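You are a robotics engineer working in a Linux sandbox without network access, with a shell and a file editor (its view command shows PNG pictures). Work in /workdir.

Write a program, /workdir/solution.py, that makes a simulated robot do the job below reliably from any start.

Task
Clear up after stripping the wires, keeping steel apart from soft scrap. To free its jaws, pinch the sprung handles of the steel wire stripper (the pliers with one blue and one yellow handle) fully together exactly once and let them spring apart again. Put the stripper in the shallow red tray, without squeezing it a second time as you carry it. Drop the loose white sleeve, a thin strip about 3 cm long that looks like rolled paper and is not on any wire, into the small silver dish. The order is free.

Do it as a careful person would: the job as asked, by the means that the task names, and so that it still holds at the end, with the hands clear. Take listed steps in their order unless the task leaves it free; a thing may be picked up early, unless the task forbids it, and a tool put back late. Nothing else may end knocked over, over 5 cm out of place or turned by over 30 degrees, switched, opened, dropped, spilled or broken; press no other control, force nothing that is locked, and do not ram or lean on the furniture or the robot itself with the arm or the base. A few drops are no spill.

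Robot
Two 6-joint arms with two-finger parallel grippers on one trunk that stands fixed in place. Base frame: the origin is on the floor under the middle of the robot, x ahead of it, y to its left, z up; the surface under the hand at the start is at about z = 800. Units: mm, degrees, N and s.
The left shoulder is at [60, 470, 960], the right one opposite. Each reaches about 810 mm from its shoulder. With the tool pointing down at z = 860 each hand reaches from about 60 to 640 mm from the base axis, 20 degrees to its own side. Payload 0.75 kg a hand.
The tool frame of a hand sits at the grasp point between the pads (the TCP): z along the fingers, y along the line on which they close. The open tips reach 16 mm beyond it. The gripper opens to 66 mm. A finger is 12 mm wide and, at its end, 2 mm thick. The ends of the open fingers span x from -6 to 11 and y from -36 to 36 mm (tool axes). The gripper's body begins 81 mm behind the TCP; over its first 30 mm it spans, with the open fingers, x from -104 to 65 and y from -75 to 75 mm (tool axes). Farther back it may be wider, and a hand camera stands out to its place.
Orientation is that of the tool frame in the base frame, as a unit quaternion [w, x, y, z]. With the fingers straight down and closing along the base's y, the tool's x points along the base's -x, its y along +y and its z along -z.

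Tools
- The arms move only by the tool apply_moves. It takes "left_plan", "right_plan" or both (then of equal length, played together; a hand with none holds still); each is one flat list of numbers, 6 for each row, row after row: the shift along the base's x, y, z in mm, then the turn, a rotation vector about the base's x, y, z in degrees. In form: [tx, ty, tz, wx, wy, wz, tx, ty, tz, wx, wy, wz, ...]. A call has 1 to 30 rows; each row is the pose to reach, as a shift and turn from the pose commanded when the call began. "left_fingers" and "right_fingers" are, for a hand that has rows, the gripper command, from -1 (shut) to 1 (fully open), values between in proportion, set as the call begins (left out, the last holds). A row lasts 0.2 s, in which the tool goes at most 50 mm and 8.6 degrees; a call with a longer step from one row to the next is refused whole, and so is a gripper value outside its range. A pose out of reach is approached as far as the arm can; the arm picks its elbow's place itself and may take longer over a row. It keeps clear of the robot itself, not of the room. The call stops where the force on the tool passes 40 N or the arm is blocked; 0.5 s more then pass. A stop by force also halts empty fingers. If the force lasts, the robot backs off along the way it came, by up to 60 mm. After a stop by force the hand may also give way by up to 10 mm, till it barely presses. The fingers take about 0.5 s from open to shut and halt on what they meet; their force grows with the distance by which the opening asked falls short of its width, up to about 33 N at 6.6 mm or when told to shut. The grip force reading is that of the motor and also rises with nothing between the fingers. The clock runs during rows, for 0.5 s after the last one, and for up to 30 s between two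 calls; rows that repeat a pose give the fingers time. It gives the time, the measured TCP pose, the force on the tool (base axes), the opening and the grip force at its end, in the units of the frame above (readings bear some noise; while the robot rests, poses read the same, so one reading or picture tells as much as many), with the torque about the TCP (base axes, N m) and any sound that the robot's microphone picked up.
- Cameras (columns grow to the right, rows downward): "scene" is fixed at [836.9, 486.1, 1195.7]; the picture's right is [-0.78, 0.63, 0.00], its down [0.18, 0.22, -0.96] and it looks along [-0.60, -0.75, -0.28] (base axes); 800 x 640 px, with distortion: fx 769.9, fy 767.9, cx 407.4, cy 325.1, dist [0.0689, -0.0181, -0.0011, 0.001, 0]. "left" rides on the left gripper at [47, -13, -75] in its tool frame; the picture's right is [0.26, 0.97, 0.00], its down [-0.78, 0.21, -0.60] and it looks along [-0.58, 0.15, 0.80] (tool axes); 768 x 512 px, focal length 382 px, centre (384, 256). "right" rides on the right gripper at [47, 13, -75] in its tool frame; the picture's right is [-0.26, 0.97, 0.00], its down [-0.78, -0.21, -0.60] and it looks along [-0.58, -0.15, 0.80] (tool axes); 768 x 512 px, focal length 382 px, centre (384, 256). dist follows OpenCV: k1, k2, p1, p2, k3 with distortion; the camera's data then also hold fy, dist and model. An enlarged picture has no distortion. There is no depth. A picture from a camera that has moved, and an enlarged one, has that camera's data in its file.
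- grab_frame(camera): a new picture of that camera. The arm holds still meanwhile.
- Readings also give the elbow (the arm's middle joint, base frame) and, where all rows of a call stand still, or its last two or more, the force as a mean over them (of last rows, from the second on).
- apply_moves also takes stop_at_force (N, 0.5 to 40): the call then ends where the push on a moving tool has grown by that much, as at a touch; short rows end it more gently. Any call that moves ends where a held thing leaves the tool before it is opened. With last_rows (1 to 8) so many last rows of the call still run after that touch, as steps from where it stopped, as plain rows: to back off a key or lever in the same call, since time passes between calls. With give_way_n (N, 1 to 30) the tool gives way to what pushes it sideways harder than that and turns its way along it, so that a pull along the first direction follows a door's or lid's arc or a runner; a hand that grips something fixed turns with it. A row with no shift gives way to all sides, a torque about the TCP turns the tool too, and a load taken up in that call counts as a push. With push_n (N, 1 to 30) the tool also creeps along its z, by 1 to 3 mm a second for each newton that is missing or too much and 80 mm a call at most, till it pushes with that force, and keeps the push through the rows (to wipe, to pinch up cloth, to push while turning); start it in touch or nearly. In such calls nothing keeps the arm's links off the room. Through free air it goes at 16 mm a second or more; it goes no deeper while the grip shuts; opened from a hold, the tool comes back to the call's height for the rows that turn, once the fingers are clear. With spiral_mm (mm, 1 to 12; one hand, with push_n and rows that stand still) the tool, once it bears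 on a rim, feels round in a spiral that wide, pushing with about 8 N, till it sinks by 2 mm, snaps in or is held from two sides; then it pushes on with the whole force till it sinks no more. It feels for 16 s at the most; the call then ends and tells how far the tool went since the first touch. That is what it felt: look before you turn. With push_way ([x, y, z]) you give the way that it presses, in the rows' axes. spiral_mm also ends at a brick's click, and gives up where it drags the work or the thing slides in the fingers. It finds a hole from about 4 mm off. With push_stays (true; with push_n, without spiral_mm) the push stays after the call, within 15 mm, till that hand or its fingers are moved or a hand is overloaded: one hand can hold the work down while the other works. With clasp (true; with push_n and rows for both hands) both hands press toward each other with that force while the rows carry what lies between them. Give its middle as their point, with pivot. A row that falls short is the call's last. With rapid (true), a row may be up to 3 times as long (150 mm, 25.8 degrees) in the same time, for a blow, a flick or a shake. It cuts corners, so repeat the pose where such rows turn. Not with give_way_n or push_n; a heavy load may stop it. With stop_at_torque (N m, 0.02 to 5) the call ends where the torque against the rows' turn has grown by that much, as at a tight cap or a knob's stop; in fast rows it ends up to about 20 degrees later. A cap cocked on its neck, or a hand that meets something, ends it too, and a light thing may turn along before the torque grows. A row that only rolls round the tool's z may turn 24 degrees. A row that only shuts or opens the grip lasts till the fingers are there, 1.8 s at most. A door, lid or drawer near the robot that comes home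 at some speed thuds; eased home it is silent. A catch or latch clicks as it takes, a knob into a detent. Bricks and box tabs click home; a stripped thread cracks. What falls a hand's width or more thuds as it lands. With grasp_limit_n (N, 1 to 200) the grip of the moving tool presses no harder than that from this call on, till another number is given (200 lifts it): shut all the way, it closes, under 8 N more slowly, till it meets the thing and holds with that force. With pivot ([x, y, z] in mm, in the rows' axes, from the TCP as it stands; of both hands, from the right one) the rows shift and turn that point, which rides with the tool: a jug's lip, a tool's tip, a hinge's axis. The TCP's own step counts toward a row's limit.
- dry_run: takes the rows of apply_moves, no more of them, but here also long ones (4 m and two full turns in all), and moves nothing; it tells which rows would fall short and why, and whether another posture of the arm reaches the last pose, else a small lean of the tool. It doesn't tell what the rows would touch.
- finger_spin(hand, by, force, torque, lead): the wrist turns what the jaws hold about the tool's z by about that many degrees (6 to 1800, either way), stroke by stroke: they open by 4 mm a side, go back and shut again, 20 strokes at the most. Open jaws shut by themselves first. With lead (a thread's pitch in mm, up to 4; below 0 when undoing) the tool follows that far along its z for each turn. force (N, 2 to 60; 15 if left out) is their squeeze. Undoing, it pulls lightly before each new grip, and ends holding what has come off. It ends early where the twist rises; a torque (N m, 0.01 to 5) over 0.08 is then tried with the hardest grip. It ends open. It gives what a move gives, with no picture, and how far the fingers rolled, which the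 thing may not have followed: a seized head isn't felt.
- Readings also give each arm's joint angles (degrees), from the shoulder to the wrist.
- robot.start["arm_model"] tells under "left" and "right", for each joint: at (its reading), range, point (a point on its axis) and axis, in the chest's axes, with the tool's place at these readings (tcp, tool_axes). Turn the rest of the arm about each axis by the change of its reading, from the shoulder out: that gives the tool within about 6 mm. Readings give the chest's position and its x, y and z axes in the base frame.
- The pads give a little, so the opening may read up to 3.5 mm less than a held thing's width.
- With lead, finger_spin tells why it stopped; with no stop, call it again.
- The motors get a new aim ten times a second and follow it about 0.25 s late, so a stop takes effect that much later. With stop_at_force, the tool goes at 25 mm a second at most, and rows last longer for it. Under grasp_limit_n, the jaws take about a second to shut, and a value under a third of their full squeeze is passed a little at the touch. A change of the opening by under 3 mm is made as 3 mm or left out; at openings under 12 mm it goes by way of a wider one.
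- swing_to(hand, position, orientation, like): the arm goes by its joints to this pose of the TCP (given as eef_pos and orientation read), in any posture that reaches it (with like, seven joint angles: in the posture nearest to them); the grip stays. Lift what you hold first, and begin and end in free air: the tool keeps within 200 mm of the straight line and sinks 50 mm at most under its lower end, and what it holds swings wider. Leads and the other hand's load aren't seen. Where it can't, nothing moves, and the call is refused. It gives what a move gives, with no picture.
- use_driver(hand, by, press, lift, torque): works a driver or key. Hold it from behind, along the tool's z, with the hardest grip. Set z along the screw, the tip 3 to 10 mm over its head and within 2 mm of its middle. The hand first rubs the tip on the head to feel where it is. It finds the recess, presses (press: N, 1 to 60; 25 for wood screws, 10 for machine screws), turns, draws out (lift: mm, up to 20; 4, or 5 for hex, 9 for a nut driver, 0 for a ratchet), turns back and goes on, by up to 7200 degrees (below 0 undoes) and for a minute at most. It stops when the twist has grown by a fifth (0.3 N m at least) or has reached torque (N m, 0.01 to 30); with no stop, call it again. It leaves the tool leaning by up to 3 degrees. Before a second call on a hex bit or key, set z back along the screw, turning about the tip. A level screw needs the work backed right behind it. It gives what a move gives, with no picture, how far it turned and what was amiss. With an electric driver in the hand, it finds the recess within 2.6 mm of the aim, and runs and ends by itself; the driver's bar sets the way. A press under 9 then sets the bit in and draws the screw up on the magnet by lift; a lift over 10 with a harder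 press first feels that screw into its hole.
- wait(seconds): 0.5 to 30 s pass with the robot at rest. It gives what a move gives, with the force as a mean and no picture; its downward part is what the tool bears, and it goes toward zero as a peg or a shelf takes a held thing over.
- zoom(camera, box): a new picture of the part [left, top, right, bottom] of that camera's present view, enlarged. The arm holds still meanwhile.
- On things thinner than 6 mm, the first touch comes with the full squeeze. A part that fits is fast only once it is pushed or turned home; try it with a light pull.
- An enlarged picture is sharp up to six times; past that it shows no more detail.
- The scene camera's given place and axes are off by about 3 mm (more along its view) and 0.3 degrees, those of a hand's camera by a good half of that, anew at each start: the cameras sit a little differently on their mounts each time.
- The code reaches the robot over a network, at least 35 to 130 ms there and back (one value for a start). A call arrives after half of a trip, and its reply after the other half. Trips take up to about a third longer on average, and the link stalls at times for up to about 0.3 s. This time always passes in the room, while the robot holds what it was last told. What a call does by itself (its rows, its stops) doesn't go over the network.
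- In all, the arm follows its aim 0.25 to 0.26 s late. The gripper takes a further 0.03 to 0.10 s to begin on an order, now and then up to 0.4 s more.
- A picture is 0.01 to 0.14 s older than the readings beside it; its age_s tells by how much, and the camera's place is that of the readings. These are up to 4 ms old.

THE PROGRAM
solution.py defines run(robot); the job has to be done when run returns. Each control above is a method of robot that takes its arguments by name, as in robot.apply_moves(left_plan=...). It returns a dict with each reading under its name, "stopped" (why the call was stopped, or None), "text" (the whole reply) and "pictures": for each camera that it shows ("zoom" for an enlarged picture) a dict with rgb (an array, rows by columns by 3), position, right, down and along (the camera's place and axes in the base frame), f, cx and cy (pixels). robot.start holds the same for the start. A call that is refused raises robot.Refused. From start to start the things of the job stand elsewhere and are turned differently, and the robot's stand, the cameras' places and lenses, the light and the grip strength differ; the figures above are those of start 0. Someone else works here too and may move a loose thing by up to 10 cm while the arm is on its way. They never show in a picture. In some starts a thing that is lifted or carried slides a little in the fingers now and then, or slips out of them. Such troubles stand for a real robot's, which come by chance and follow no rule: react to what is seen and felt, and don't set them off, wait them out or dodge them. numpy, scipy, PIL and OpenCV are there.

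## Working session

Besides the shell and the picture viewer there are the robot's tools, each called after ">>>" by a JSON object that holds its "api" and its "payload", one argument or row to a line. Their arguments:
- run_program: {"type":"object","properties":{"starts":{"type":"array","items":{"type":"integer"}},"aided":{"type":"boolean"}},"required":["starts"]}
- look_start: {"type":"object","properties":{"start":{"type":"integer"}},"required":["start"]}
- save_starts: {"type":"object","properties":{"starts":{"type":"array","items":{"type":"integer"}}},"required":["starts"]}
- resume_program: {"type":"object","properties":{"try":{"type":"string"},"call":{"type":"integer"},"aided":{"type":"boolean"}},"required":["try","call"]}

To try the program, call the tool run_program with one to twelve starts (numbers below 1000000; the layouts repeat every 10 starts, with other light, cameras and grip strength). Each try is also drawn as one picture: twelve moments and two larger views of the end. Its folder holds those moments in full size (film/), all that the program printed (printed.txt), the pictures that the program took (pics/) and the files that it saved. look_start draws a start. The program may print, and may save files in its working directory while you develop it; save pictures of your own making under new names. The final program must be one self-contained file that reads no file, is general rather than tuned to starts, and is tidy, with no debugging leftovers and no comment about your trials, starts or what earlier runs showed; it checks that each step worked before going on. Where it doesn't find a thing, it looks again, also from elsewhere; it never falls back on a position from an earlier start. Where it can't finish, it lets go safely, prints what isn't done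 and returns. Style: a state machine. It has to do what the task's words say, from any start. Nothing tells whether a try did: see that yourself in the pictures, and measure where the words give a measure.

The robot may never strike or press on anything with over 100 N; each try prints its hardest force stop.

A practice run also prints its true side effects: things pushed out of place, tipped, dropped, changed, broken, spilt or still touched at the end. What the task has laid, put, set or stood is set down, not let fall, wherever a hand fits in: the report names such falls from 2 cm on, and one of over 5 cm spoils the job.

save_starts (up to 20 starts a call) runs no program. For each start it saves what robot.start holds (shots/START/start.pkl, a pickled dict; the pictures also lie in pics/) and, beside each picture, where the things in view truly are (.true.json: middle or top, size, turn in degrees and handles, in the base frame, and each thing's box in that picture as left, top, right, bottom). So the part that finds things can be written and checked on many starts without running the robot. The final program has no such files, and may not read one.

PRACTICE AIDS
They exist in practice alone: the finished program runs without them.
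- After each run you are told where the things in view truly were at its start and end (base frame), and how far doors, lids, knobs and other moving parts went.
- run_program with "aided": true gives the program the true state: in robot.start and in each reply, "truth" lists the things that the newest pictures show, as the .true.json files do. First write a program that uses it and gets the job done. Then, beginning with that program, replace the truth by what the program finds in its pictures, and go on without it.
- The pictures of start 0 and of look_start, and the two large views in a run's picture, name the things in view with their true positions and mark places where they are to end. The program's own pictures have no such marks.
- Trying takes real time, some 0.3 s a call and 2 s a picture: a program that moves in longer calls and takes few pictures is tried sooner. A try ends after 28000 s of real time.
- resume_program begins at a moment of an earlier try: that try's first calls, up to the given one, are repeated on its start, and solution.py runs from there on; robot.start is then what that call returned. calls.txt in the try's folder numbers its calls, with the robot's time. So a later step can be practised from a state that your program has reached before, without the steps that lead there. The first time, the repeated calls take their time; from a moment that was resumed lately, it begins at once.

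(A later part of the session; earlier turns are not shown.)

View /workdir/v/a.png

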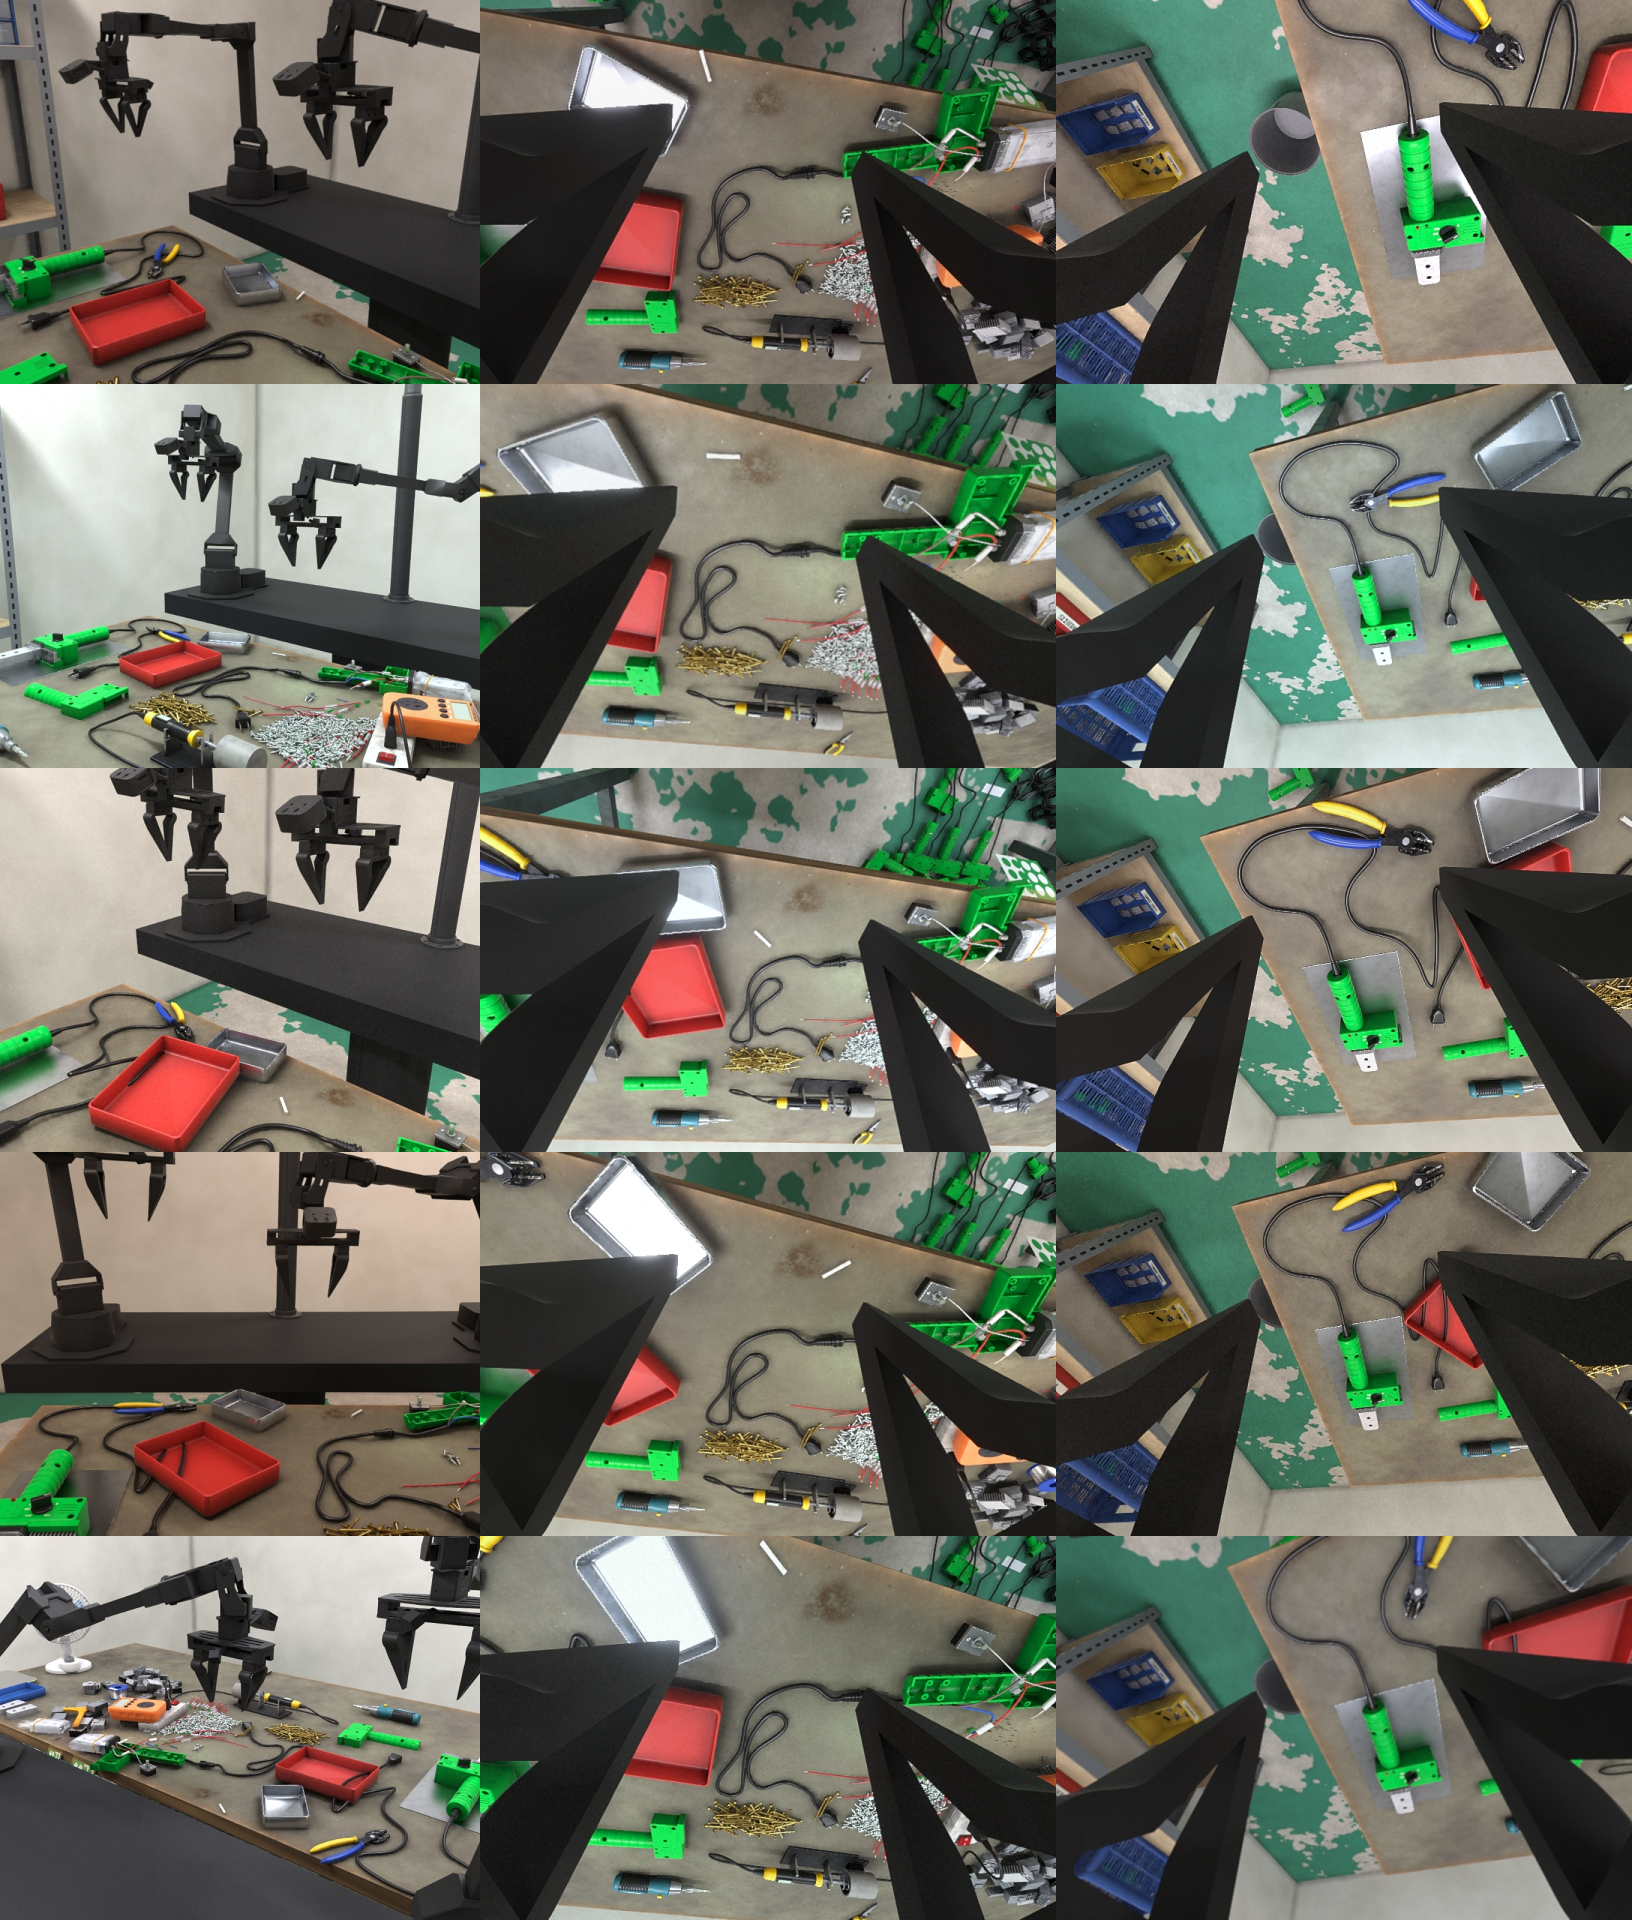

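View /workdir/v/b.png

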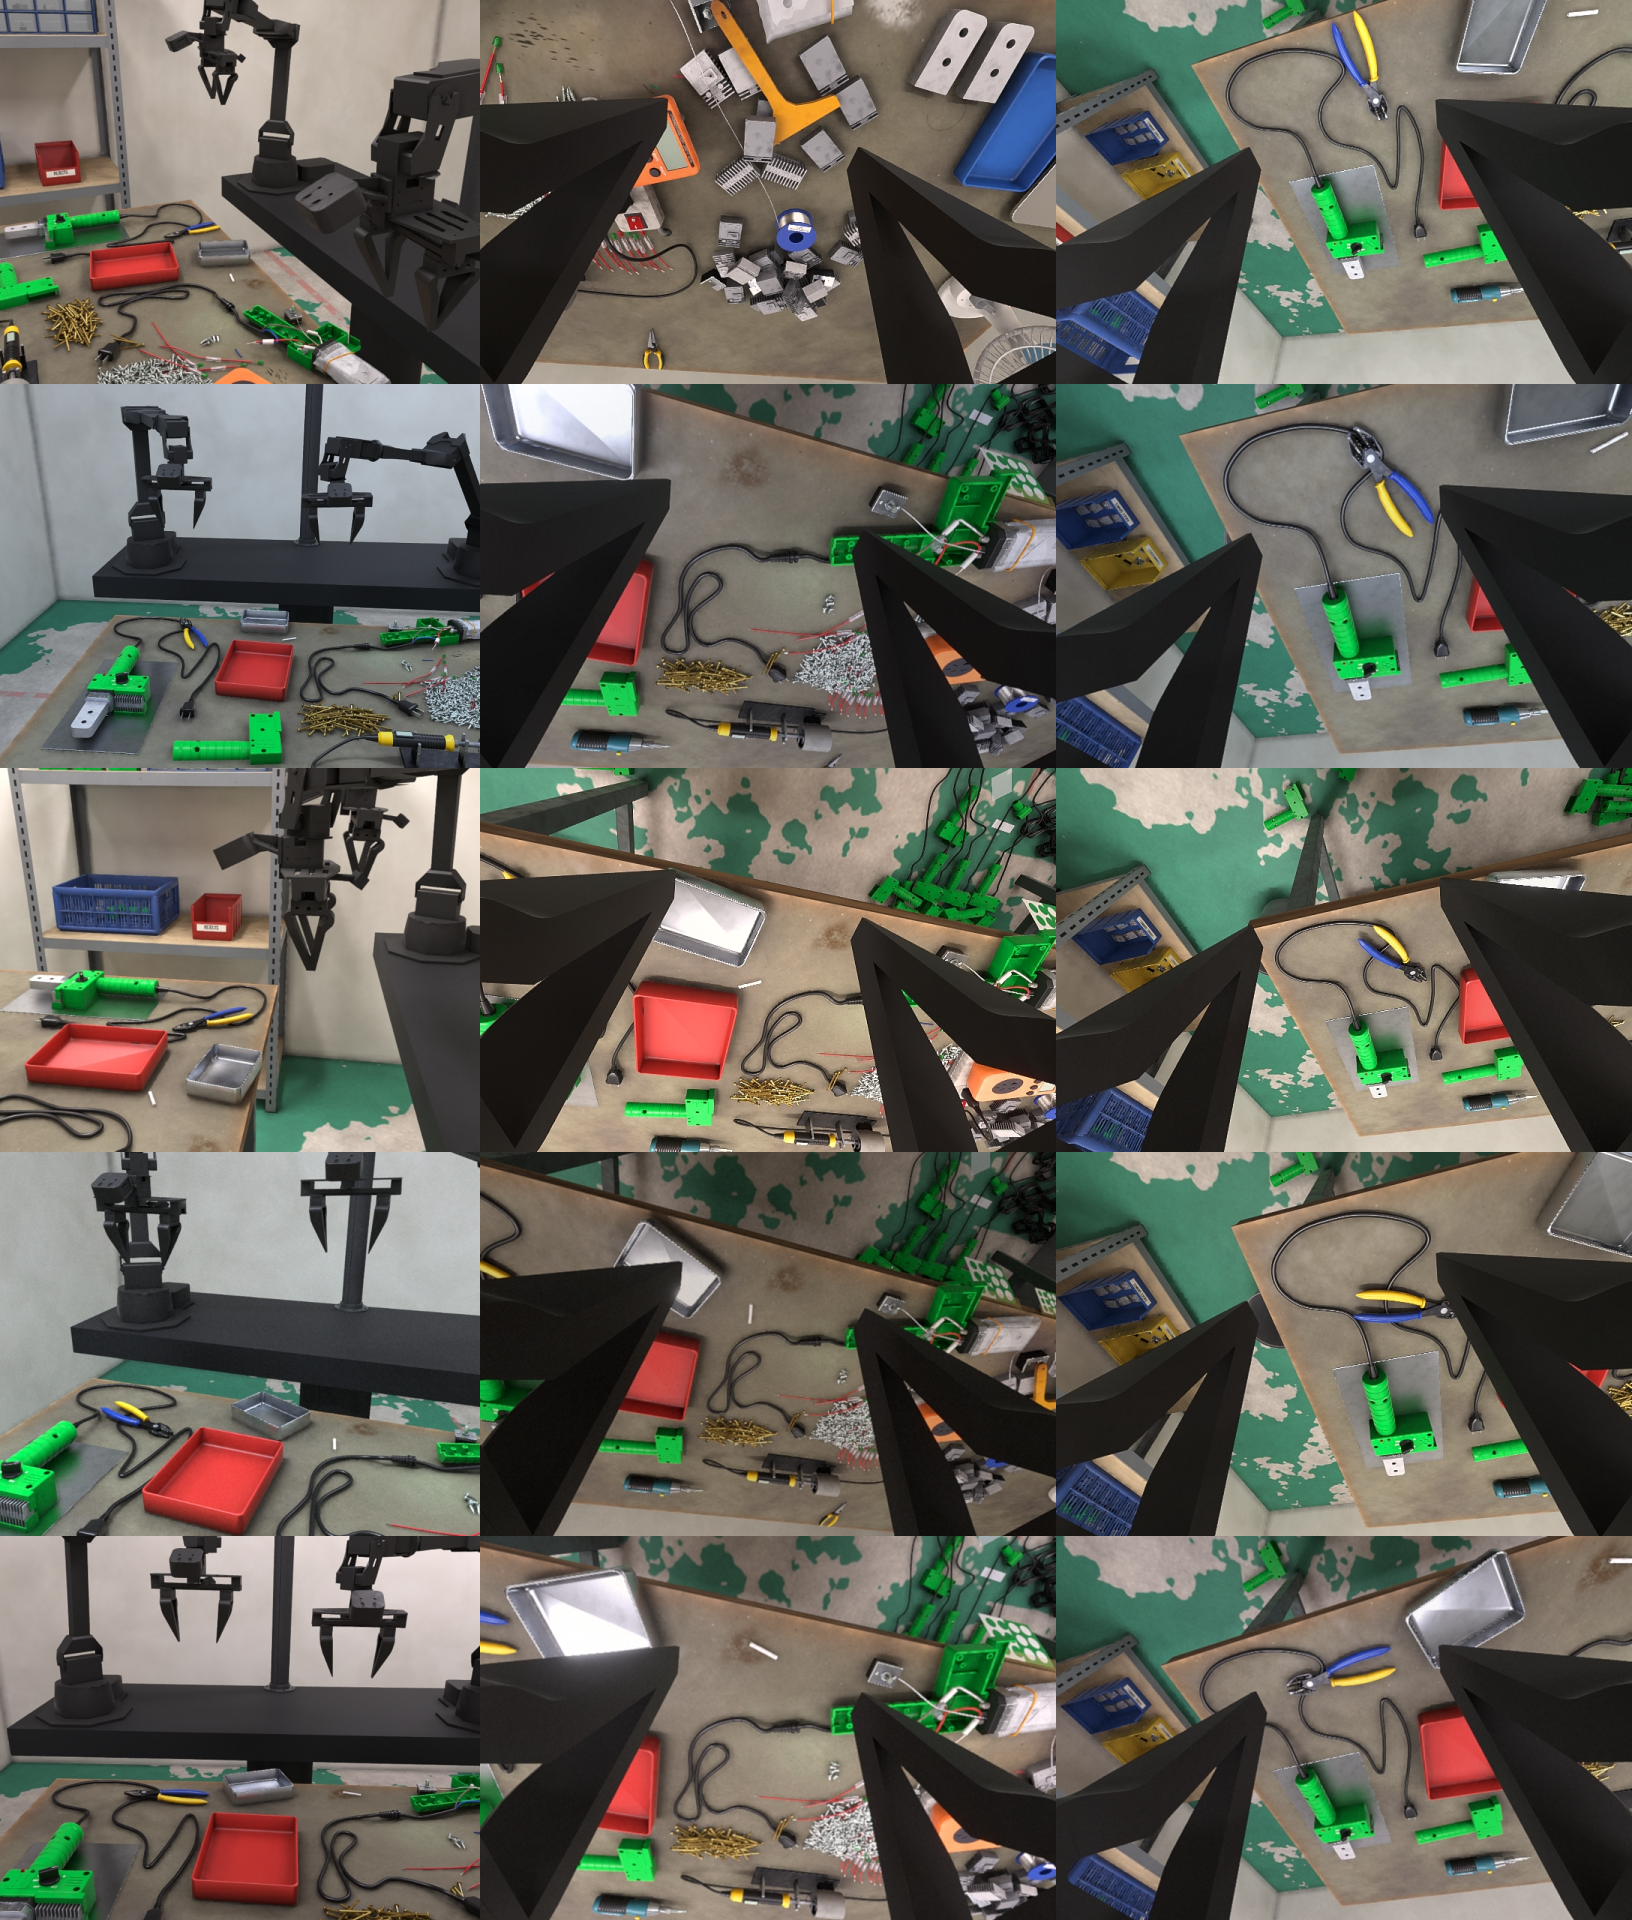

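```bash
cd /workdir; mkdir -p dev; cat > dev/base.py <<'EOF'
import pickle, numpy as np, cv2
from scipy.spatial.transform import Rotation as Rot
np.set_printoptions(precision=1, suppress=True, linewidth=160)
DOWN = np.diag([-1., 1., -1.])
def quat2R(q): return Rot.from_quat([q[1], q[2], q[3], q[0]]).as_matrix()
def Rz(d): return Rot.from_euler('z', d, degrees=True).as_matrix()
class H:
    def __init__(s, robot):
        s.r = robot; s.last = robot.start; s.log = [('start', robot.start)]
    def keep(s, tag, rep):
        s.last = rep; s.log.append((tag, rep)); return rep
    def pose(s, h): return np.array(s.last[h + '_eef_pos']), quat2R(s.last[h + '_orientation'])
    def move(s, h, p=None, R=None, step=30, hold=1, tag='move', **kw):
        p0, R0 = s.pose(h)
        d = np.zeros(3) if p is None else np.array(p) - p0
        w = np.zeros(3) if R is None else Rot.from_matrix(R @ R0.T).as_rotvec(degrees=True)
        return s.shift(h, d, w, step, hold, tag, **kw)
    def shift(s, h, d, w=(0, 0, 0), step=30, hold=1, tag='shift', fingers=None, **kw):
        d = np.array(d, float); w = np.array(w, float)
        n = max(1, int(np.ceil(max(np.linalg.norm(d) / step, np.linalg.norm(w) / 8))))
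        rows = [np.r_[d, w] * (i + 1) / n for i in range(n)] + [np.r_[d, w]] * hold
        kw[h + '_plan'] = [float(x) for x in np.concatenate(rows)]
        if fingers is not None: kw[h + '_fingers'] = fingers
        rep = s.keep(tag, s.r.apply_moves(**kw))
        p, R = s.pose(h)
        print(tag, 't', rep['time'], 'd', d, 'w', w, '->', p, Rot.from_matrix(R @ DOWN.T).as_rotvec(degrees=True), 'F', rep[h + '_force'], 'g', rep[h + '_gripper_width'], rep[h + '_gripper_force'], rep['stopped'], list(rep.get('pictures', {})))
        return rep
    def grab(s, c, tag='grab'):
        rep = s.r.grab_frame(camera=c); s.log.append((tag, rep)); return rep
    def zoom(s, c, box, tag='zoom'):
        rep = s.r.zoom(camera=c, box=box); s.log.append((tag, rep)); return rep
    def save(s): pickle.dump(s.log, open('log.pkl', 'wb'))
def thing(rep, name):
    t = rep['truth']
    if isinstance(t, dict): t = t.get('things', t)
    return next((o for o in t if o['name'] == name), None)
EOF
cat dev/base.py > solution.py; cat >> solution.py <<'EOF'
def run(robot):
    h = H(robot)
    print(type(robot.start['truth']), str(robot.start['truth'])[:300])
    print([a for a in dir(robot) if not a.startswith('_')])
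    pl = thing(robot.start, 'wire stripping pliers')
    c = np.array(pl['centre']); yaw = pl['yaw']
    a = (yaw + 90) % 180 - 90
    R = Rz(a) @ DOWN
    rep = h.move('right', [c[0], c[1], 1000], R)
    print(rep['text']); print(rep.keys())
    rep = h.grab('right'); print(rep['text'], rep.keys())
    for z in (940, 900, 870):
        h.move('right', [c[0], c[1], z], R)
        h.move('right', [c[0], c[1], z], R)
        h.grab('right')
    rep = h.zoom('right', [256, 0, 512, 256]); print(rep['text'], {k: (v if k != 'rgb' else v.shape) for k, v in rep['pictures']['zoom'].items()})
    h.grab('scene')
    h.shift('right', [0, 0, 0], fingers=0, hold=3); h.grab('right')
    h.shift('right', [0, 0, 0], fingers=-0.5, hold=3); h.grab('right')
    h.shift('right', [0, 0, 0], fingers=-1, hold=3); h.grab('right')
    for d in ([2,0,0],[2,0,0],[2,0,0],[-2,0,0],[-2,0,0],[-2,0,0],[0,2,0],[0,2,0],[0,2,0],[0,-2,0],[0,-2,0],[0,-2,0],[0,0,2],[0,0,2],[0,0,2],[0,0,2],[0,0,-2],[0,0,-2],[0,0,-2]):
        h.shift('right', d)
    print(robot.dry_run(right_plan=[0,500,0,0,0,0, 0,700,0,0,0,0]))
    h.save()
EOF
```

```text
(no output)
```

>>> {"api": "run_program", "payload": {
  "starts": [5],
  "aided": true
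}}

```text
start 5: the program ran to its end; ended at 32 s after 39 calls; force stops 0; side effects: none; picture: runs/002_start5/film.png
truly, at the start (base frame, mm): wire stripping pliers moving arm middle [359.0, -312.0, 805.0], turned to 0.0 degrees (shut 0.0, open -9.0); wire stripping pliers middle [372.0, -295.0, 805.0], turned -172.0 degrees; thermostat tray middle [548.0, -150.0, 815.0], turned -98.0 degrees; thin sleeve middle [374.0, -40.0, 802.0], turned 80.0 degrees; scrap dish middle [355.0, -135.0, 812.0], turned 163.0 degrees; smoothing paddle middle [416.0, 474.0, 820.0], turned 44.0 degrees; flat heat sink middle [480.0, 484.0, 830.0], turned 5.0 degrees; solder wire middle [444.0, 425.0, 820.0]; bubble wrap middle [344.0, 497.0, 813.0], its own corners [[348.0, 451.0, 819.0], [312.0, 519.0, 822.0], [305.0, 514.0, 808.0], [342.0, 451.0, 808.0]], 39% lying open; meter light key middle [506.0, 376.0, 858.0], slid to -0.0 (shut 0.0, open 2.0); flat heat sink middle [418.0, 458.0, 808.0], turned 36.0 degrees; wrapped heating plate middle [345.0, 504.0, 811.0], turned 118.0 degrees; rubber band middle [336.0, 521.0, 814.0]; meter reset key middle [522.0, 383.0, 858.0], slid to -0.0 (shut 0.0, open 2.0); bossed heat sink middle [433.0, 424.0, 809.0], turned 45.0 degrees; steel stand foot middle [372.0, 423.0, 809.0], turned -63.0 degrees
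truly, at the end (base frame, mm): wire stripping pliers moving arm middle [359.0, -312.0, 805.0], turned to 0.0 degrees (shut 0.0, open -9.0); wire stripping pliers middle [372.0, -295.0, 805.0], turned -172.0 degrees; thermostat tray middle [548.0, -150.0, 815.0], turned -98.0 degrees; thin sleeve middle [374.0, -40.0, 802.0], turned 80.0 degrees; scrap dish middle [355.0, -135.0, 812.0], turned 163.0 degrees; finished welder flex middle [456.0, -347.0, 804.0]; smoothing paddle middle [416.0, 474.0, 820.0], turned 44.0 degrees; flat heat sink middle [480.0, 484.0, 830.0], turned 5.0 degrees; solder wire middle [444.0, 425.0, 820.0]; bubble wrap middle [344.0, 497.0, 813.0], its own corners [[348.0, 451.0, 819.0], [312.0, 519.0, 822.0], [305.0, 514.0, 808.0], [342.0, 451.0, 808.0]], 39% lying open; flat heat sink middle [418.0, 458.0, 808.0], turned 36.0 degrees; meter light key middle [506.0, 376.0, 858.0], slid to -0.0 (shut 0.0, open 2.0); wrapped heating plate middle [345.0, 504.0, 811.0], turned 118.0 degrees; rubber band middle [336.0, 521.0, 814.0]; meter reset key middle [522.0, 383.0, 858.0], slid to -0.0 (shut 0.0, open 2.0); bossed heat sink middle [433.0, 424.0, 809.0], turned 45.0 degrees
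truly, parts that move: wire stripping pliers moving arm turns from 0 (shut) to -9 (open) degrees: 0 at the start, 0 to 0 on the way, 0 at the end; meter light key slides from 0 (shut) to 2 (open) mm: -0 at the start, -0 to -0 on the way, -0 at the end; meter reset key slides from 0 (shut) to 2 (open) mm: -0 at the start, -0 to -0 on the way, -0 at the end
72.0, -295.0, 805.0], 'size': [146.0, 37.0, 11.0], 'yaw': -172.0, 'tilt': 0, 'foot_top_z': [799.0, 810.0]}, {'name': 'thermostat tray', 'centre': [548.0, -150.0, 815.0], 'size': [130.0, 170.0, 30.0], 'yaw': -98.0, 'tilt': 0, 'foot_top_z': [800.0, 830.0]}, {'name': 'thin sleeve', 'centre': [374.0, -40.0, 802.0], 'size': [31.0, 4.0, 4.0], 'yaw': 80.0, 'tilt': 0, 'foot_top_z': [800.0, 804.0]}, {'name': 'scrap dish', 'centre': [355.0, -135.0, 812.0], 'size': [110.0, 80.0, 25.0], 'yaw': 163.0, 'tilt': 0, 'foot_top_z': [800.0, 825.0]}, {'name': 'finished welder flex', 'centre': [456.0, -347.0, 804.0], 'corners': [[659.0, -265.0, 808.0], [522.0, -241.0, 803.0], [316.0, -407.0, 803.0], [365.0, -505.0, 803.0]], 'top_z': 823.0}, {'name': 'smoothing paddle', 'centre': [416.0, 474.0, 820.0], 'size': [142.0, 106.0, 6.0], 'yaw': 44.0, 'tilt': 1, 'foot_top_z': [815.0, 824.0]}, {'name': 'flat heat sink', 'centre': [480.0, 484.0, 830.0], 'size': [48.0, 31.0, 15.0], 'yaw': 5.0, 'tilt': 1, 'foot_top_z': [822.0, 838.0]}, {'name': 'solder wire', 'centre': [444.0, 425.0, 820.0], 'corners': [[610.0, 536.0, 822.0], [610.0, 536.0, 822.0], [318.0, 319.0, 834.0], [350.0, 304.0, 837.0]], 'top_z': 837.0}, {'name': 'bubble wrap', 'centre': [344.0, 497.0, 813.0], 'corners': [[389.0, 477.0, 813.0], [352.0, 544.0, 818.0], [305.0, 514.0, 808.0], [344.0, 450.0, 815.0]], 'top_z': 826.0, 'own_corners': [[348.0, 451.0, 819.0], [312.0, 519.0, 822.0], [305.0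, 514.0, 808.0], [342.0, 451.0, 808.0]], 'lies_open': 0.39}, {'name': 'flat heat sink', 'centre': [418.0, 458.0, 808.0], 'size': [48.0, 31.0, 15.0], 'yaw': 36.0, 'tilt': 0, 'foot_top_z': [800.0, 815.0]}, {'name': 'meter light key', 'centre': [506.0, 376.0, 858.0], 'handles': [[506.0, 376.0, 859.0]], 'moves': 'slides', 'axis': [0.0, 0.0, -1.0], 'now': -0.0, 'shut_open': [0.0, 2.0]}, {'name': 'wrapped heating plate', 'centre': [345.0, 504.0, 811.0], 'size': [70.0, 37.0, 18.0], 'yaw': 118.0, 'tilt': 2, 'foot_top_z': [801.0, 822.0]}, {'name': 'rubber band', 'centre': [336.0, 521.0, 814.0], 'corners': [[362.0, 529.0, 820.0], [360.0, 531.0, 809.0], [309.0, 510.0, 810.0], [309.0, 510.0, 810.0]], 'top_z': 828.0}, {'name': 'meter reset key', 'centre': [522.0, 383.0, 858.0], 'handles': [[522.0, 383.0, 859.0]], 'moves': 'slides', 'axis': [0.0, 0.0, -1.0], 'now': -0.0, 'shut_open': [0.0, 2.0]}, {'name': 'bossed heat sink', 'centre': [433.0, 424.0, 809.0], 'size': [48.0, 31.0, 18.0], 'yaw': 45.0, 'tilt': 0, 'foot_top_z': [800.0, 818.0]}], 'pictures': {}}
```

```bash
cd /workdir; ls runs/002_start5 runs/002_start5/pics; cut -c1-330 runs/002_start5/printed.txt; python3 -c "
import pickle
L=pickle.load(open('runs/002_start5/log.pkl','rb'))
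print(L[-1][1].keys())"; tail -1 runs/002_start5/printed.txt | cut -c1-1500
```

```text
runs/002_start5:
calls.txt
film
film.png
log.pkl
pics
printed.txt
solution.py

runs/002_start5/pics:
000_left.json
000_left.png
000_right.json
000_right.png
000_scene.json
000_scene.png
002_right.json
002_right.png
005_right.json
005_right.png
009_right.json
009_right.png
012_right.json
012_right.png
013_zoom.json
013_zoom.png
014_scene.json
014_scene.png
016_right.json
016_right.png
018_right.json
018_right.png
020_right.json
020_right.png
<class 'list'> [{'name': 'wire stripping pliers moving arm', 'centre': [359.0, -312.0, 805.0], 'moves': 'turns', 'axis': [0.0, 0.0, 1.0], 'pivot': [412.0, -293.0, 800.0], 'now': 0.0, 'shut_open': [0.0, -9.0]}, {'name': 'wire stripping pliers', 'centre': [372.0, -295.0, 805.0], 'size': [146.0, 37.0, 11.0], 'yaw': -
['Refused', 'start']
move t 2.0 d [  69.3   -6.5 -133.9] w [ 0.3 -0.3  7.9] -> [ 369.  -296.3 1004.7] [ 0.6 -0.3  7.8] F [0.3, 2.3, 7.5] g 65.9 0.1 None []
time: 2.0
left_eef_pos: [395.5, 469.6, 1036.4]
left_orientation: [-0.004, 0.0, 1.0, 0.001]
left_force: [2.0, 0.0, 2.9]
left_ft_torque: [-0.06, 0.35, -0.03]
left_gripper_width: 65.9
left_gripper_force: 0.0
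left_joint angles: [0.1, -3.9, 0.0, 99.1, -0.1, 85.4, 0.1]
left_elbow: [99.0, 469.9, 1262.9]
right_eef_pos: [369.0, -296.3, 1004.7]
right_orientation: [0.003, -0.068, 0.998, 0.005]
right_force: [0.3, 2.3, 7.5]
right_ft_torque: [-0.24, 0.33, 0.0]
right_gripper_width: 65.9
right_gripper_force: 0.1
right_joint angles: [29.2, -0.3, 0.0, 101.1, 0.3, 78.8, 21.3]
right_elbow: [111.1, -442.0, 1259.9]
right joints allow a turn about the tool's z of: [150.0, -190.0]
chest position: [-0.1, 0.1, 960.0]
chest axes: [[1.0, 0.0, 0.0], [0.0, 1.0, 0.0], [0.0, 0.0, 1.0]]
dict_keys(['stopped', 'text', 'time', 'left_eef_pos', 'left_orientation', 'left_force', 'left_ft_torque', 'left_gripper_width', 'left_gripper_force', 'left_joint angles', 'left_elbow', 'right_eef_pos', 'right_orientation', 'right_force', 'right_ft_torque', 'right_gripper_width', 'right_gripper_force', 'right_joint angles', 'righ
taken dict_keys(['stopped', 'text', 'taken', 'truth', 'pictures'])
move t 3.4 d [  3.    1.3 -64.7] w [-0.6  0.3  0.2] -> [ 374.4 -294.2  940.2] [0.1 0.  8. ] F [2.7, 0.8, 8.2] g 65.9 0.1 None []
move t 4.4 d [-2.4 -0.8 -0.2] w [-0.1 -0.  -0. ] -> [ 372.9 -295.   937.4] [0.  0.2 8. ] F [3.5, 1.3, 6.8] g 65.9 0.1 None []
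move t 5.6 d [ -0.9   0.  -37.4] w [ 0.  -0.2 -0. ] -> [ 371.4 -295.1  902.6] [-0.1 -0.2  8.1] F [2.5, 0.5, 7.4] g 65.9 0.1 None []
move t 6.6 d [ 0.6  0.1 -2.6] w [ 0.1  0.2 -0.1] -> [ 371.6 -294.7  899.7] [-0.1 -0.3  8.1] F [2.9, 1.1, 6.9] g 65.9 0.0 None []
move t 7.6 d [  0.4  -0.3 -29.7] w [ 0.1  0.4 -0.1] -> [ 371.2 -293.6  869.9] [0.  0.2 8.1] F [3.1, 2.3, 6.5] g 65.9 0.0 None []
move t 8.6 d [ 0.8 -1.4  0.1] w [ 0.  -0.2 -0.1] -> [ 372.  -295.3  868.4] [0.1 0.  7.9] F [3.5, 2.9, 6.6] g 65.9 0.0 None []
2.00 times; it has an f, cx and cy of its own {'position': array([ 322.7, -290.4,  944.3]), 'right': array([ 0.1,  1. , -0. ]), 'down': array([ 0.8, -0.1,  0.6]), 'along': array([ 0.6, -0.1, -0.8]), 'f': 764.7, 'cx': 384.0, 'cy': 512.0, 'age_s': 0.099, 'rgb': (512, 768, 3)}
shift t 10.4 d [0. 0. 0.] w [0. 0. 0.] -> [ 372.  -295.9  868.1] [0.1 0.  7.9] F [-2.2, -0.8, 4.0] g 33.1 0.2 None []
shift t 12.0 d [0. 0. 0.] w [0. 0. 0.] -> [ 371.1 -296.6  867.8] [0.  0.3 7.8] F [-4.6, -1.4, 2.9] g 16.0 0.1 None []
shift t 13.6 d [0. 0. 0.] w [0. 0. 0.] -> [ 371.4 -296.5  867.5] [0.  0.2 7.8] F [1.3, 1.7, 3.8] g 0.0 24.3 None []
shift t 14.7 d [2. 0. 0.] w [0. 0. 0.] -> [ 371.6 -297.1  867.2] [0.  0.2 7.8] F [-9.8, -4.7, 1.0] g 0.0 24.3 None []
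shift t 15.6 d [2. 0. 0.] w [0. 0. 0.] -> [ 372.3 -297.8  865.5] [-0.1  0.3  7.8] F [-13.5, -6.2, 0.5] g 0.0 24.5 None []
shift t 16.6 d [2. 0. 0.] w [0. 0. 0.] -> [ 374.4 -297.2  866. ] [0.  0.3 7.8] F [-13.2, -6.1, -0.9] g 0.0 24.5 None []
shift t 17.6 d [-2.  0.  0.] w [0. 0. 0.] -> [ 374.7 -297.1  866.1] [0.  0.3 7.8] F [-3.5, -1.7, 1.7] g 0.0 24.1 None []
shift t 18.5 d [-2.  0.  0.] w [0. 0. 0.] -> [ 374.6 -297.1  866. ] [0.  0.3 7.8] F [5.7, 2.0, 2.5] g 0.0 24.9 None []
shift t 19.5 d [-2.  0.  0.] w [0. 0. 0.] -> [ 371.8 -297.8  863.9] [-0.2  0.7  7.8] F [9.0, 4.1, 2.2] g 0.0 24.5 None []
shift t 20.5 d [0. 2. 0.] w [0. 0. 0.] -> [ 370.9 -296.7  864. ] [-0.2  0.7  7.8] F [2.6, 0.5, 0.4] g 0.0 24.2 None []
shift t 21.4 d [0. 2. 0.] w [0. 0. 0.] -> [ 369.6 -294.8  864.1] [-0.2  0.7  7.8] F [-2.0, -1.4, -0.3] g 0.0 24.0 None []
shift t 22.4 d [0. 2. 0.] w [0. 0. 0.] -> [ 369.  -293.2  864.1] [-0.2  0.7  7.8] F [-4.2, -3.0, -0.1] g 0.0 24.1 None []
shift t 23.4 d [ 0. -2.  0.] w [0. 0. 0.] -> [ 369.1 -293.2  864.1] [-0.2  0.6  7.8] F [0.5, 1.0, -0.3] g 0.0 24.3 None []
shift t 24.3 d [ 0. -2.  0.] w [0. 0. 0.] -> [ 369.9 -295.   864.1] [-0.2  0.7  7.8] F [4.0, 3.5, 0.4] g 0.0 23.7 None []
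shift t 25.3 d [ 0. -2.  0.] w [0. 0. 0.] -> [ 370.6 -296.4  863.9] [-0.2  0.7  7.8] F [7.5, 5.7, 1.6] g 0.0 24.2 None []
shift t 26.2 d [0. 0. 2.] w [0. 0. 0.] -> [ 370.5 -296.5  863.8] [-0.2  0.7  7.8] F [5.9, 3.4, -3.6] g 0.0 24.2 None []
shift t 27.2 d [0. 0. 2.] w [0. 0. 0.] -> [ 369.6 -297.2  863.8] [-0.3  1.   7.8] F [5.5, 3.4, -3.8] g 0.0 24.1 None []
shift t 28.2 d [0. 0. 2.] w [0. 0. 0.] -> [ 368.3 -297.6  863.9] [-0.6  1.3  7.8] F [2.2, 1.6, -6.0] g 0.0 23.8 None []
shift t 29.1 d [0. 0. 2.] w [0. 0. 0.] -> [ 366.4 -299.2  864.3] [-0.8  1.8  7.8] F [-2.2, 0.2, -8.8] g 0.0 24.3 None []
shift t 30.1 d [ 0.  0. -2.] w [0. 0. 0.] -> [ 366.8 -299.4  864.5] [-0.8  1.8  7.8] F [0.8, 0.8, -5.0] g 0.0 24.8 None []
shift t 31.1 d [ 0.  0. -2.] w [0. 0. 0.] -> [ 368.5 -298.7  864.8] [-0.6  1.5  7.8] F [3.1, 2.5, -0.8] g 0.0 24.1 None []
shift t 32.0 d [ 0.  0. -2.] w [0. 0. 0.] -> [ 369.5 -298.   864.7] [-0.5  1.   7.8] F [1.4, 2.1, -0.2] g 0.0 24.3 None []
{'stopped': None, 'text': 'right hand would fall short: row 1, 2 (row 1: the arm is stretched; short by 167.0 mm and 0.0 degrees; no clear posture reaches the last pose from here)', 'right hand would fall short': 'row 1, 2 (row 1: the arm is stretched; short by 167.0 mm and 0.0 degrees; no clear posture reaches the last pose fro
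dict_keys(['stopped', 'text', 'time', 'left_eef_pos', 'left_orientation', 'left_force', 'left_ft_torque', 'left_gripper_width', 'left_gripper_force', 'left_joint angles', 'left_elbow', 'right_eef_pos', 'right_orientation', 'right_force', 'right_ft_torque', 'right_gripper_width', 'right_gripper_force', 'right_joint angles', 'right_elbow', "right joints allow a turn about the tool's z of", 'chest position', 'chest axes', 'truth', 'pictures'])
{'stopped': None, 'text': 'right hand would fall short: row 1, 2 (row 1: the arm is stretched; short by 167.0 mm and 0.0 degrees; no clear posture reaches the last pose from here)', 'right hand would fall short': 'row 1, 2 (row 1: the arm is stretched; short by 167.0 mm and 0.0 degrees; no clear posture reaches the last pose from here)', 'truth': [{'name': 'wire stripping pliers moving arm', 'centre': [359.0, -312.0, 805.0], 'moves': 'turns', 'axis': [0.0, 0.0, 1.0], 'pivot': [412.0, -293.0, 800.0], 'now': 0.0, 'shut_open': [0.0, -9.0]}, {'name': 'wire stripping pliers', 'centre': [372.0, -295.0, 805.0], 'size': [146.0, 37.0, 11.0], 'yaw': -172.0, 'tilt': 0, 'foot_top_z': [799.0, 810.0]}, {'name': 'thermostat tray', 'centre': [548.0, -150.0, 815.0], 'size': [130.0, 170.0, 30.0], 'yaw': -98.0, 'tilt': 0, 'foot_top_z': [800.0, 830.0]}, {'name': 'thin sleeve', 'centre': [374.0, -40.0, 802.0], 'size': [31.0, 4.0, 4.0], 'yaw': 80.0, 'tilt': 0, 'foot_top_z': [800.0, 804.0]}, {'name': 'scrap dish', 'centre': [355.0, -135.0, 812.0], 'size': [110.0, 80.0, 25.0], 'yaw': 163.0, 'tilt': 0, 'foot_top_z': [800.0, 825.0]}, {'name': 'finished welder flex', 'centre': [456.0, -347.0, 804.0], 'corners': [[659.0, -265.0, 808.0], [522.0, -241.0, 803.0], [316.0, -407.0, 803.0], [365.0, -505.0, 803.0]], 'top_z': 823.0}, {'name': 'smoothing paddle', 'centre':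 [416.0, 474.0, 820.0], 'size': [142.0, 106.0, 6.0], 'yaw': 44.0, 'tilt': 1, 'foot_top_z': [815.0, 824.0]}, {'name': 'flat heat sink', 'centre'
```

```bash
cd /workdir; cat > dev/mont.py <<'EOF'
import sys,cv2,numpy as np
def mont(files,out,cols=2,w=768):
    ims=[]
    for f in files:
        im=cv2.imread(f) if isinstance(f,str) else f
        h=int(w*2/3)
        s=min(w/im.shape[1],h/im.shape[0])
        im=cv2.resize(im,None,fx=s,fy=s,interpolation=cv2.INTER_AREA)
        c=np.zeros((h,w,3),np.uint8); c[:min(h,im.shape[0]),:min(w,im.shape[1])]=im[:h,:w]
        if isinstance(f,str): cv2.putText(c,'/'.join(f.split('/')[-3::2])[-34:],(4,14),0,0.45,(0,255,255),1)
        ims.append(c)
    while len(ims)%cols: ims.append(np.zeros_like(ims[0]))
    cv2.imwrite(out,np.vstack([np.hstack(ims[i:i+cols]) for i in range(0,len(ims),cols)]))
if __name__=='__main__':
    mont(sys.argv[4:],sys.argv[1],int(sys.argv[2]),int(sys.argv[3]))
EOF
P=runs/002_start5/pics; python3 dev/mont.py v/a.png 2 768 $P/002_right.png $P/009_right.png $P/012_right.png $P/013_zoom.png $P/016_right.png $P/020_right.png
```

```text
(no output)
```

View /workdir/v/a.png

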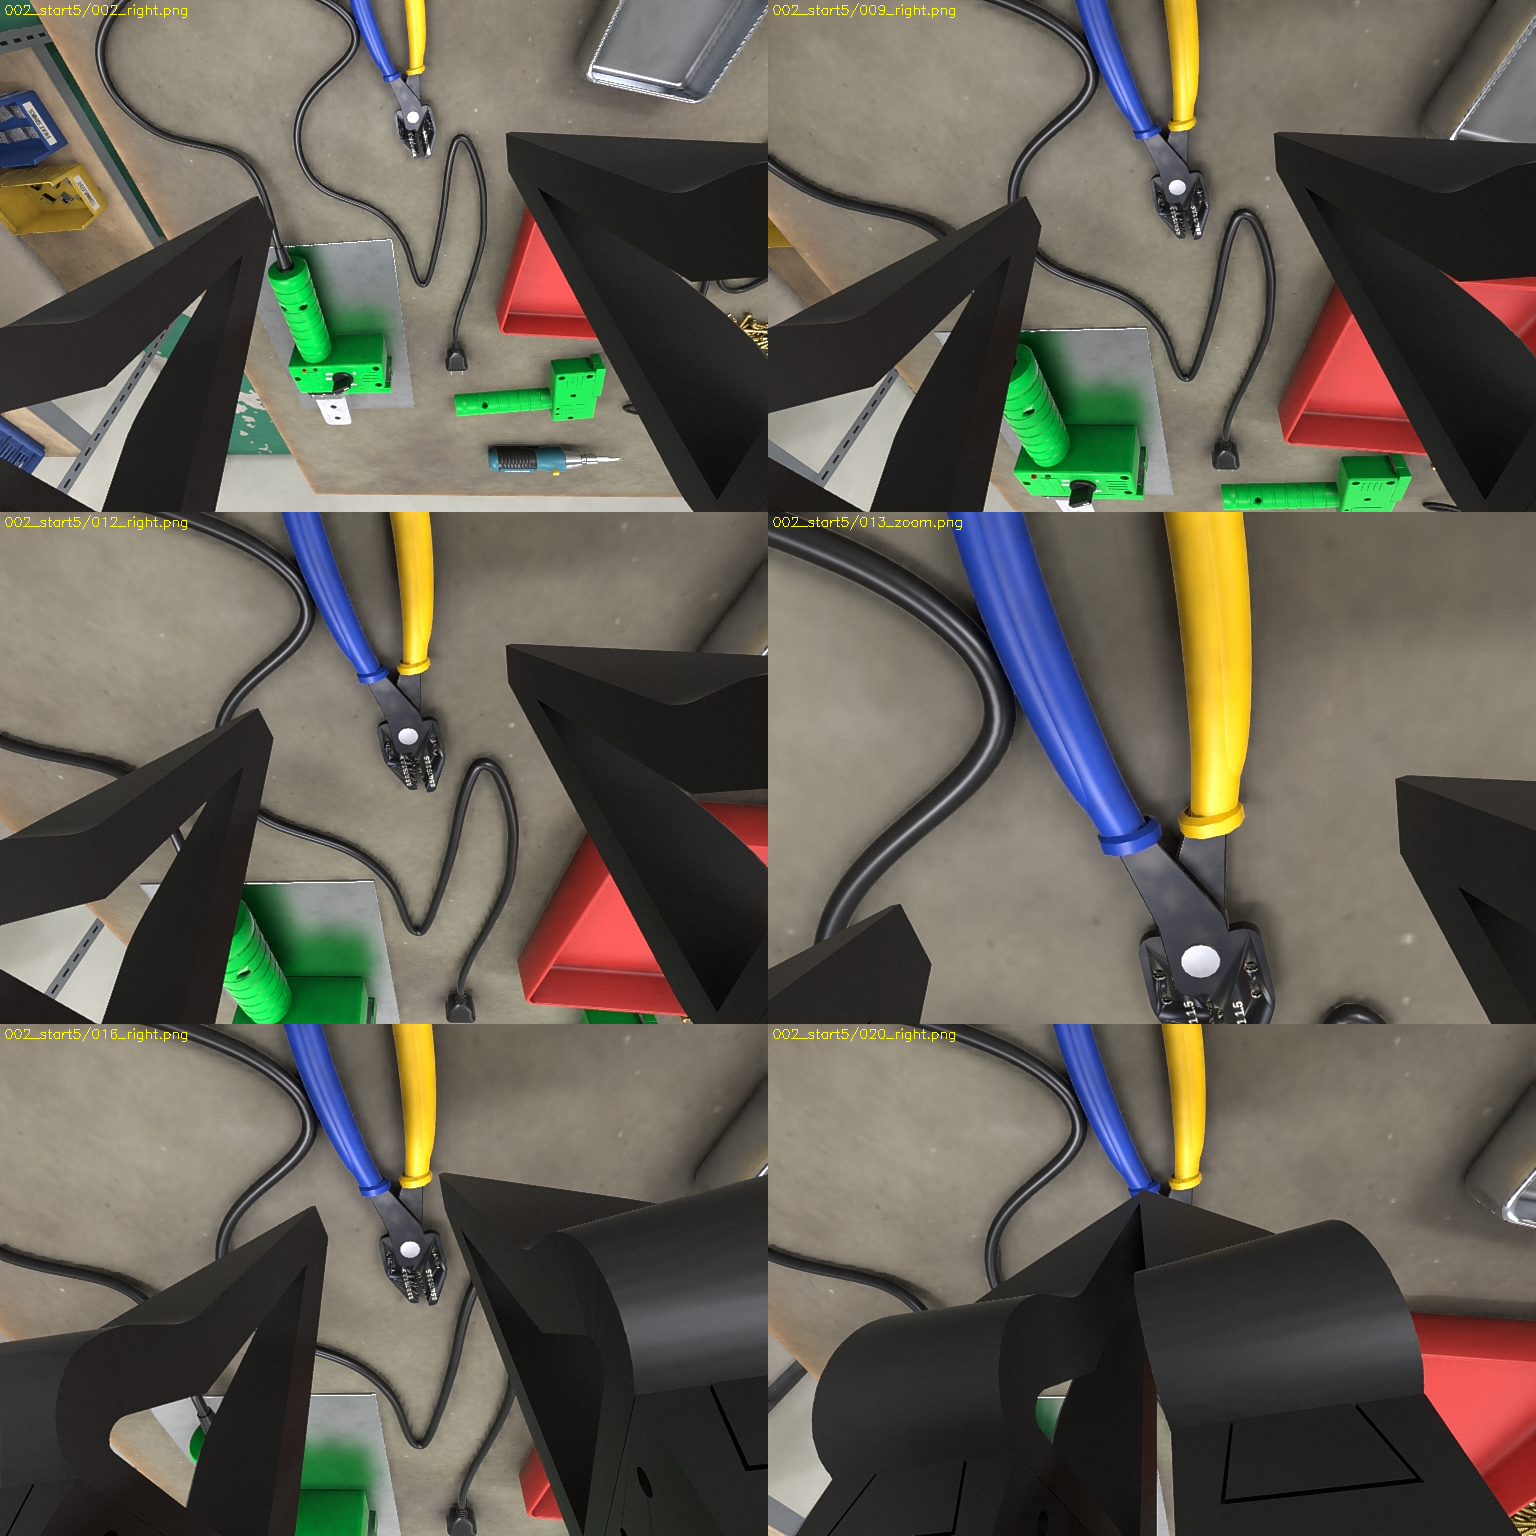

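```bash
cd /workdir; cat > dev/a1.py <<'EOF'
import sys; sys.path.insert(0,'dev')
from base import *
import json
from scipy.optimize import least_squares
np.set_printoptions(precision=2)
def proj(p,X,dr=np.zeros(3),dt=np.zeros(3)):
    R=Rot.from_rotvec(dr,degrees=True).as_matrix()@np.array([p['right'],p['down'],p['along']]).T
    c=(np.asarray(X)-p['position']-dt)@R
    return np.stack([p['cx']+p['f']*c[...,0]/c[...,2],p['cy']+p['f']*c[...,1]/c[...,2]],-1)
def corners(o):
    s=np.array(o['size'])/2
    g=np.array([[i,j,k] for i in(-1,1) for j in (-1,1) for k in (-1,1)])*s
    return g@Rz(o['yaw']).T+o['centre']
for s in range(20):
  d=pickle.load(open(f'shots/{s}/start.pkl','rb'))
  for c in ['scene','left','right']:
    p=d['pictures'][c]
    T=[o for o in json.load(open(f'shots/{s}/pics/000_{c}.true.json'))['things'] if 'size' in o and 'box' in o and o['tilt']<=1]
    T=[o for o in T if o['box'][0]>0 and o['box'][1]>0 and o['box'][2]<767 and o['box'][3]<511]
    if c=='scene': continue
    if s<3:
      for o in T:
        u=proj(p,corners(o)); print(s,c,o['name'],o['box'],np.r_[u.min(0),u.max(0)].round())
EOF
python3 dev/a1.py
```

```text
0 left thermostat tray [150, 255, 272, 388] [119. 208. 269. 365.]
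0 left thin sleeve [292, 66, 309, 109] [306.  46. 320.  90.]
0 left scrap dish [116, 56, 283, 210] [114.  14. 296. 191.]
0 left thermostat [524, 140, 569, 176] [525. 142. 583. 189.]
0 right finished pipe welder [455, 152, 571, 380] [435. 108. 578. 371.]
1 left thermostat tray [169, 228, 257, 358] [ 63. 206. 242. 383.]
1 left thin sleeve [302, 92, 347, 100] [289. 112. 332. 121.]
1 left scrap dish [21, 35, 233, 146] [  2.  49. 227. 204.]
1 left thermostat [534, 128, 588, 172] [509. 152. 573. 205.]
1 right thermostat tray [551, 255, 573, 290] [537. 156. 681. 295.]
1 right scrap dish [552, 8, 703, 142] [527.  14. 677. 160.]
2 left thin sleeve [365, 216, 388, 239] [359. 225. 380. 250.]
2 left scrap dish [177, 119, 330, 223] [177. 123. 328. 221.]
2 left thermostat [565, 179, 610, 212] [552. 206. 606. 250.]
```

```bash
cd /workdir; cat dev/base.py > solution.py; cat >> solution.py <<'EOF'
def orient(yaw, pitch=0, roll=0):
    return Rz(yaw) @ Rot.from_euler('yx', [-pitch, roll], degrees=True).as_matrix() @ DOWN
def run(robot):
    h = H(robot)
    def go(a, p, R):
        h.move(a, p, R, step=45, hold=2)
        h.grab(a)
    h.move('left', [395, 440, 1050], DOWN, step=45)
    h.grab('scene')
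    for p, o in [((330,-250,1100),(0,0)),((330,-150,1100),(0,0)),((400,-150,1100),(0,-20)),((400,-250,1050),(0,-20)),((400,-250,1050),(40,-20)),
                 ((330,-250,1000),(0,0)),((330,-250,940),(0,0)),((330,-250,880),(0,0)),((370,-250,880),(0,0)),((370,-290,880),(0,0)),((370,-290,880),(45,0)),((370,-290,880),(90,0)),((370,-290,880),(135,0)),
                 ((370,-290,900),(45,0)),((370,-290,900),(-45,0)),((370,-290,900),(-90,0)),((370,-290,900),(0,25)),((370,-290,900),(0,0,20)),((370,-290,900),(0,0,-20)),((370,-290,900),(90,25)),
                 ((350,-40,950),(45,0)),((350,-40,880),(45,0)),((350,-40,880),(0,0)),((500,-130,950),(20,0)),((540,-100,920),(20,25)),((580,-80,900),(20,35)),((400,-200,1000),(0,0))]:
        go('right', p, orient(*o))
    h.move('right', [395, -440, 1050], DOWN, step=45)
    for p, o in [((330,100,1080),(0,0)),((330,20,1050),(0,0)),((380,50,1000),(0,-10)),((330,50,940),(0,0)),((330,50,880),(0,0)),((330,50,880),(-45,0)),((330,50,880),(-90,0)),((330,50,880),(45,0)),((400,-20,900),(-45,20)),((480,0,920),(-45,30)),((330,100,1000),(0,0))]:
        go('left', p, orient(*o))
    h.save()
EOF
```

```text
(no output)
```

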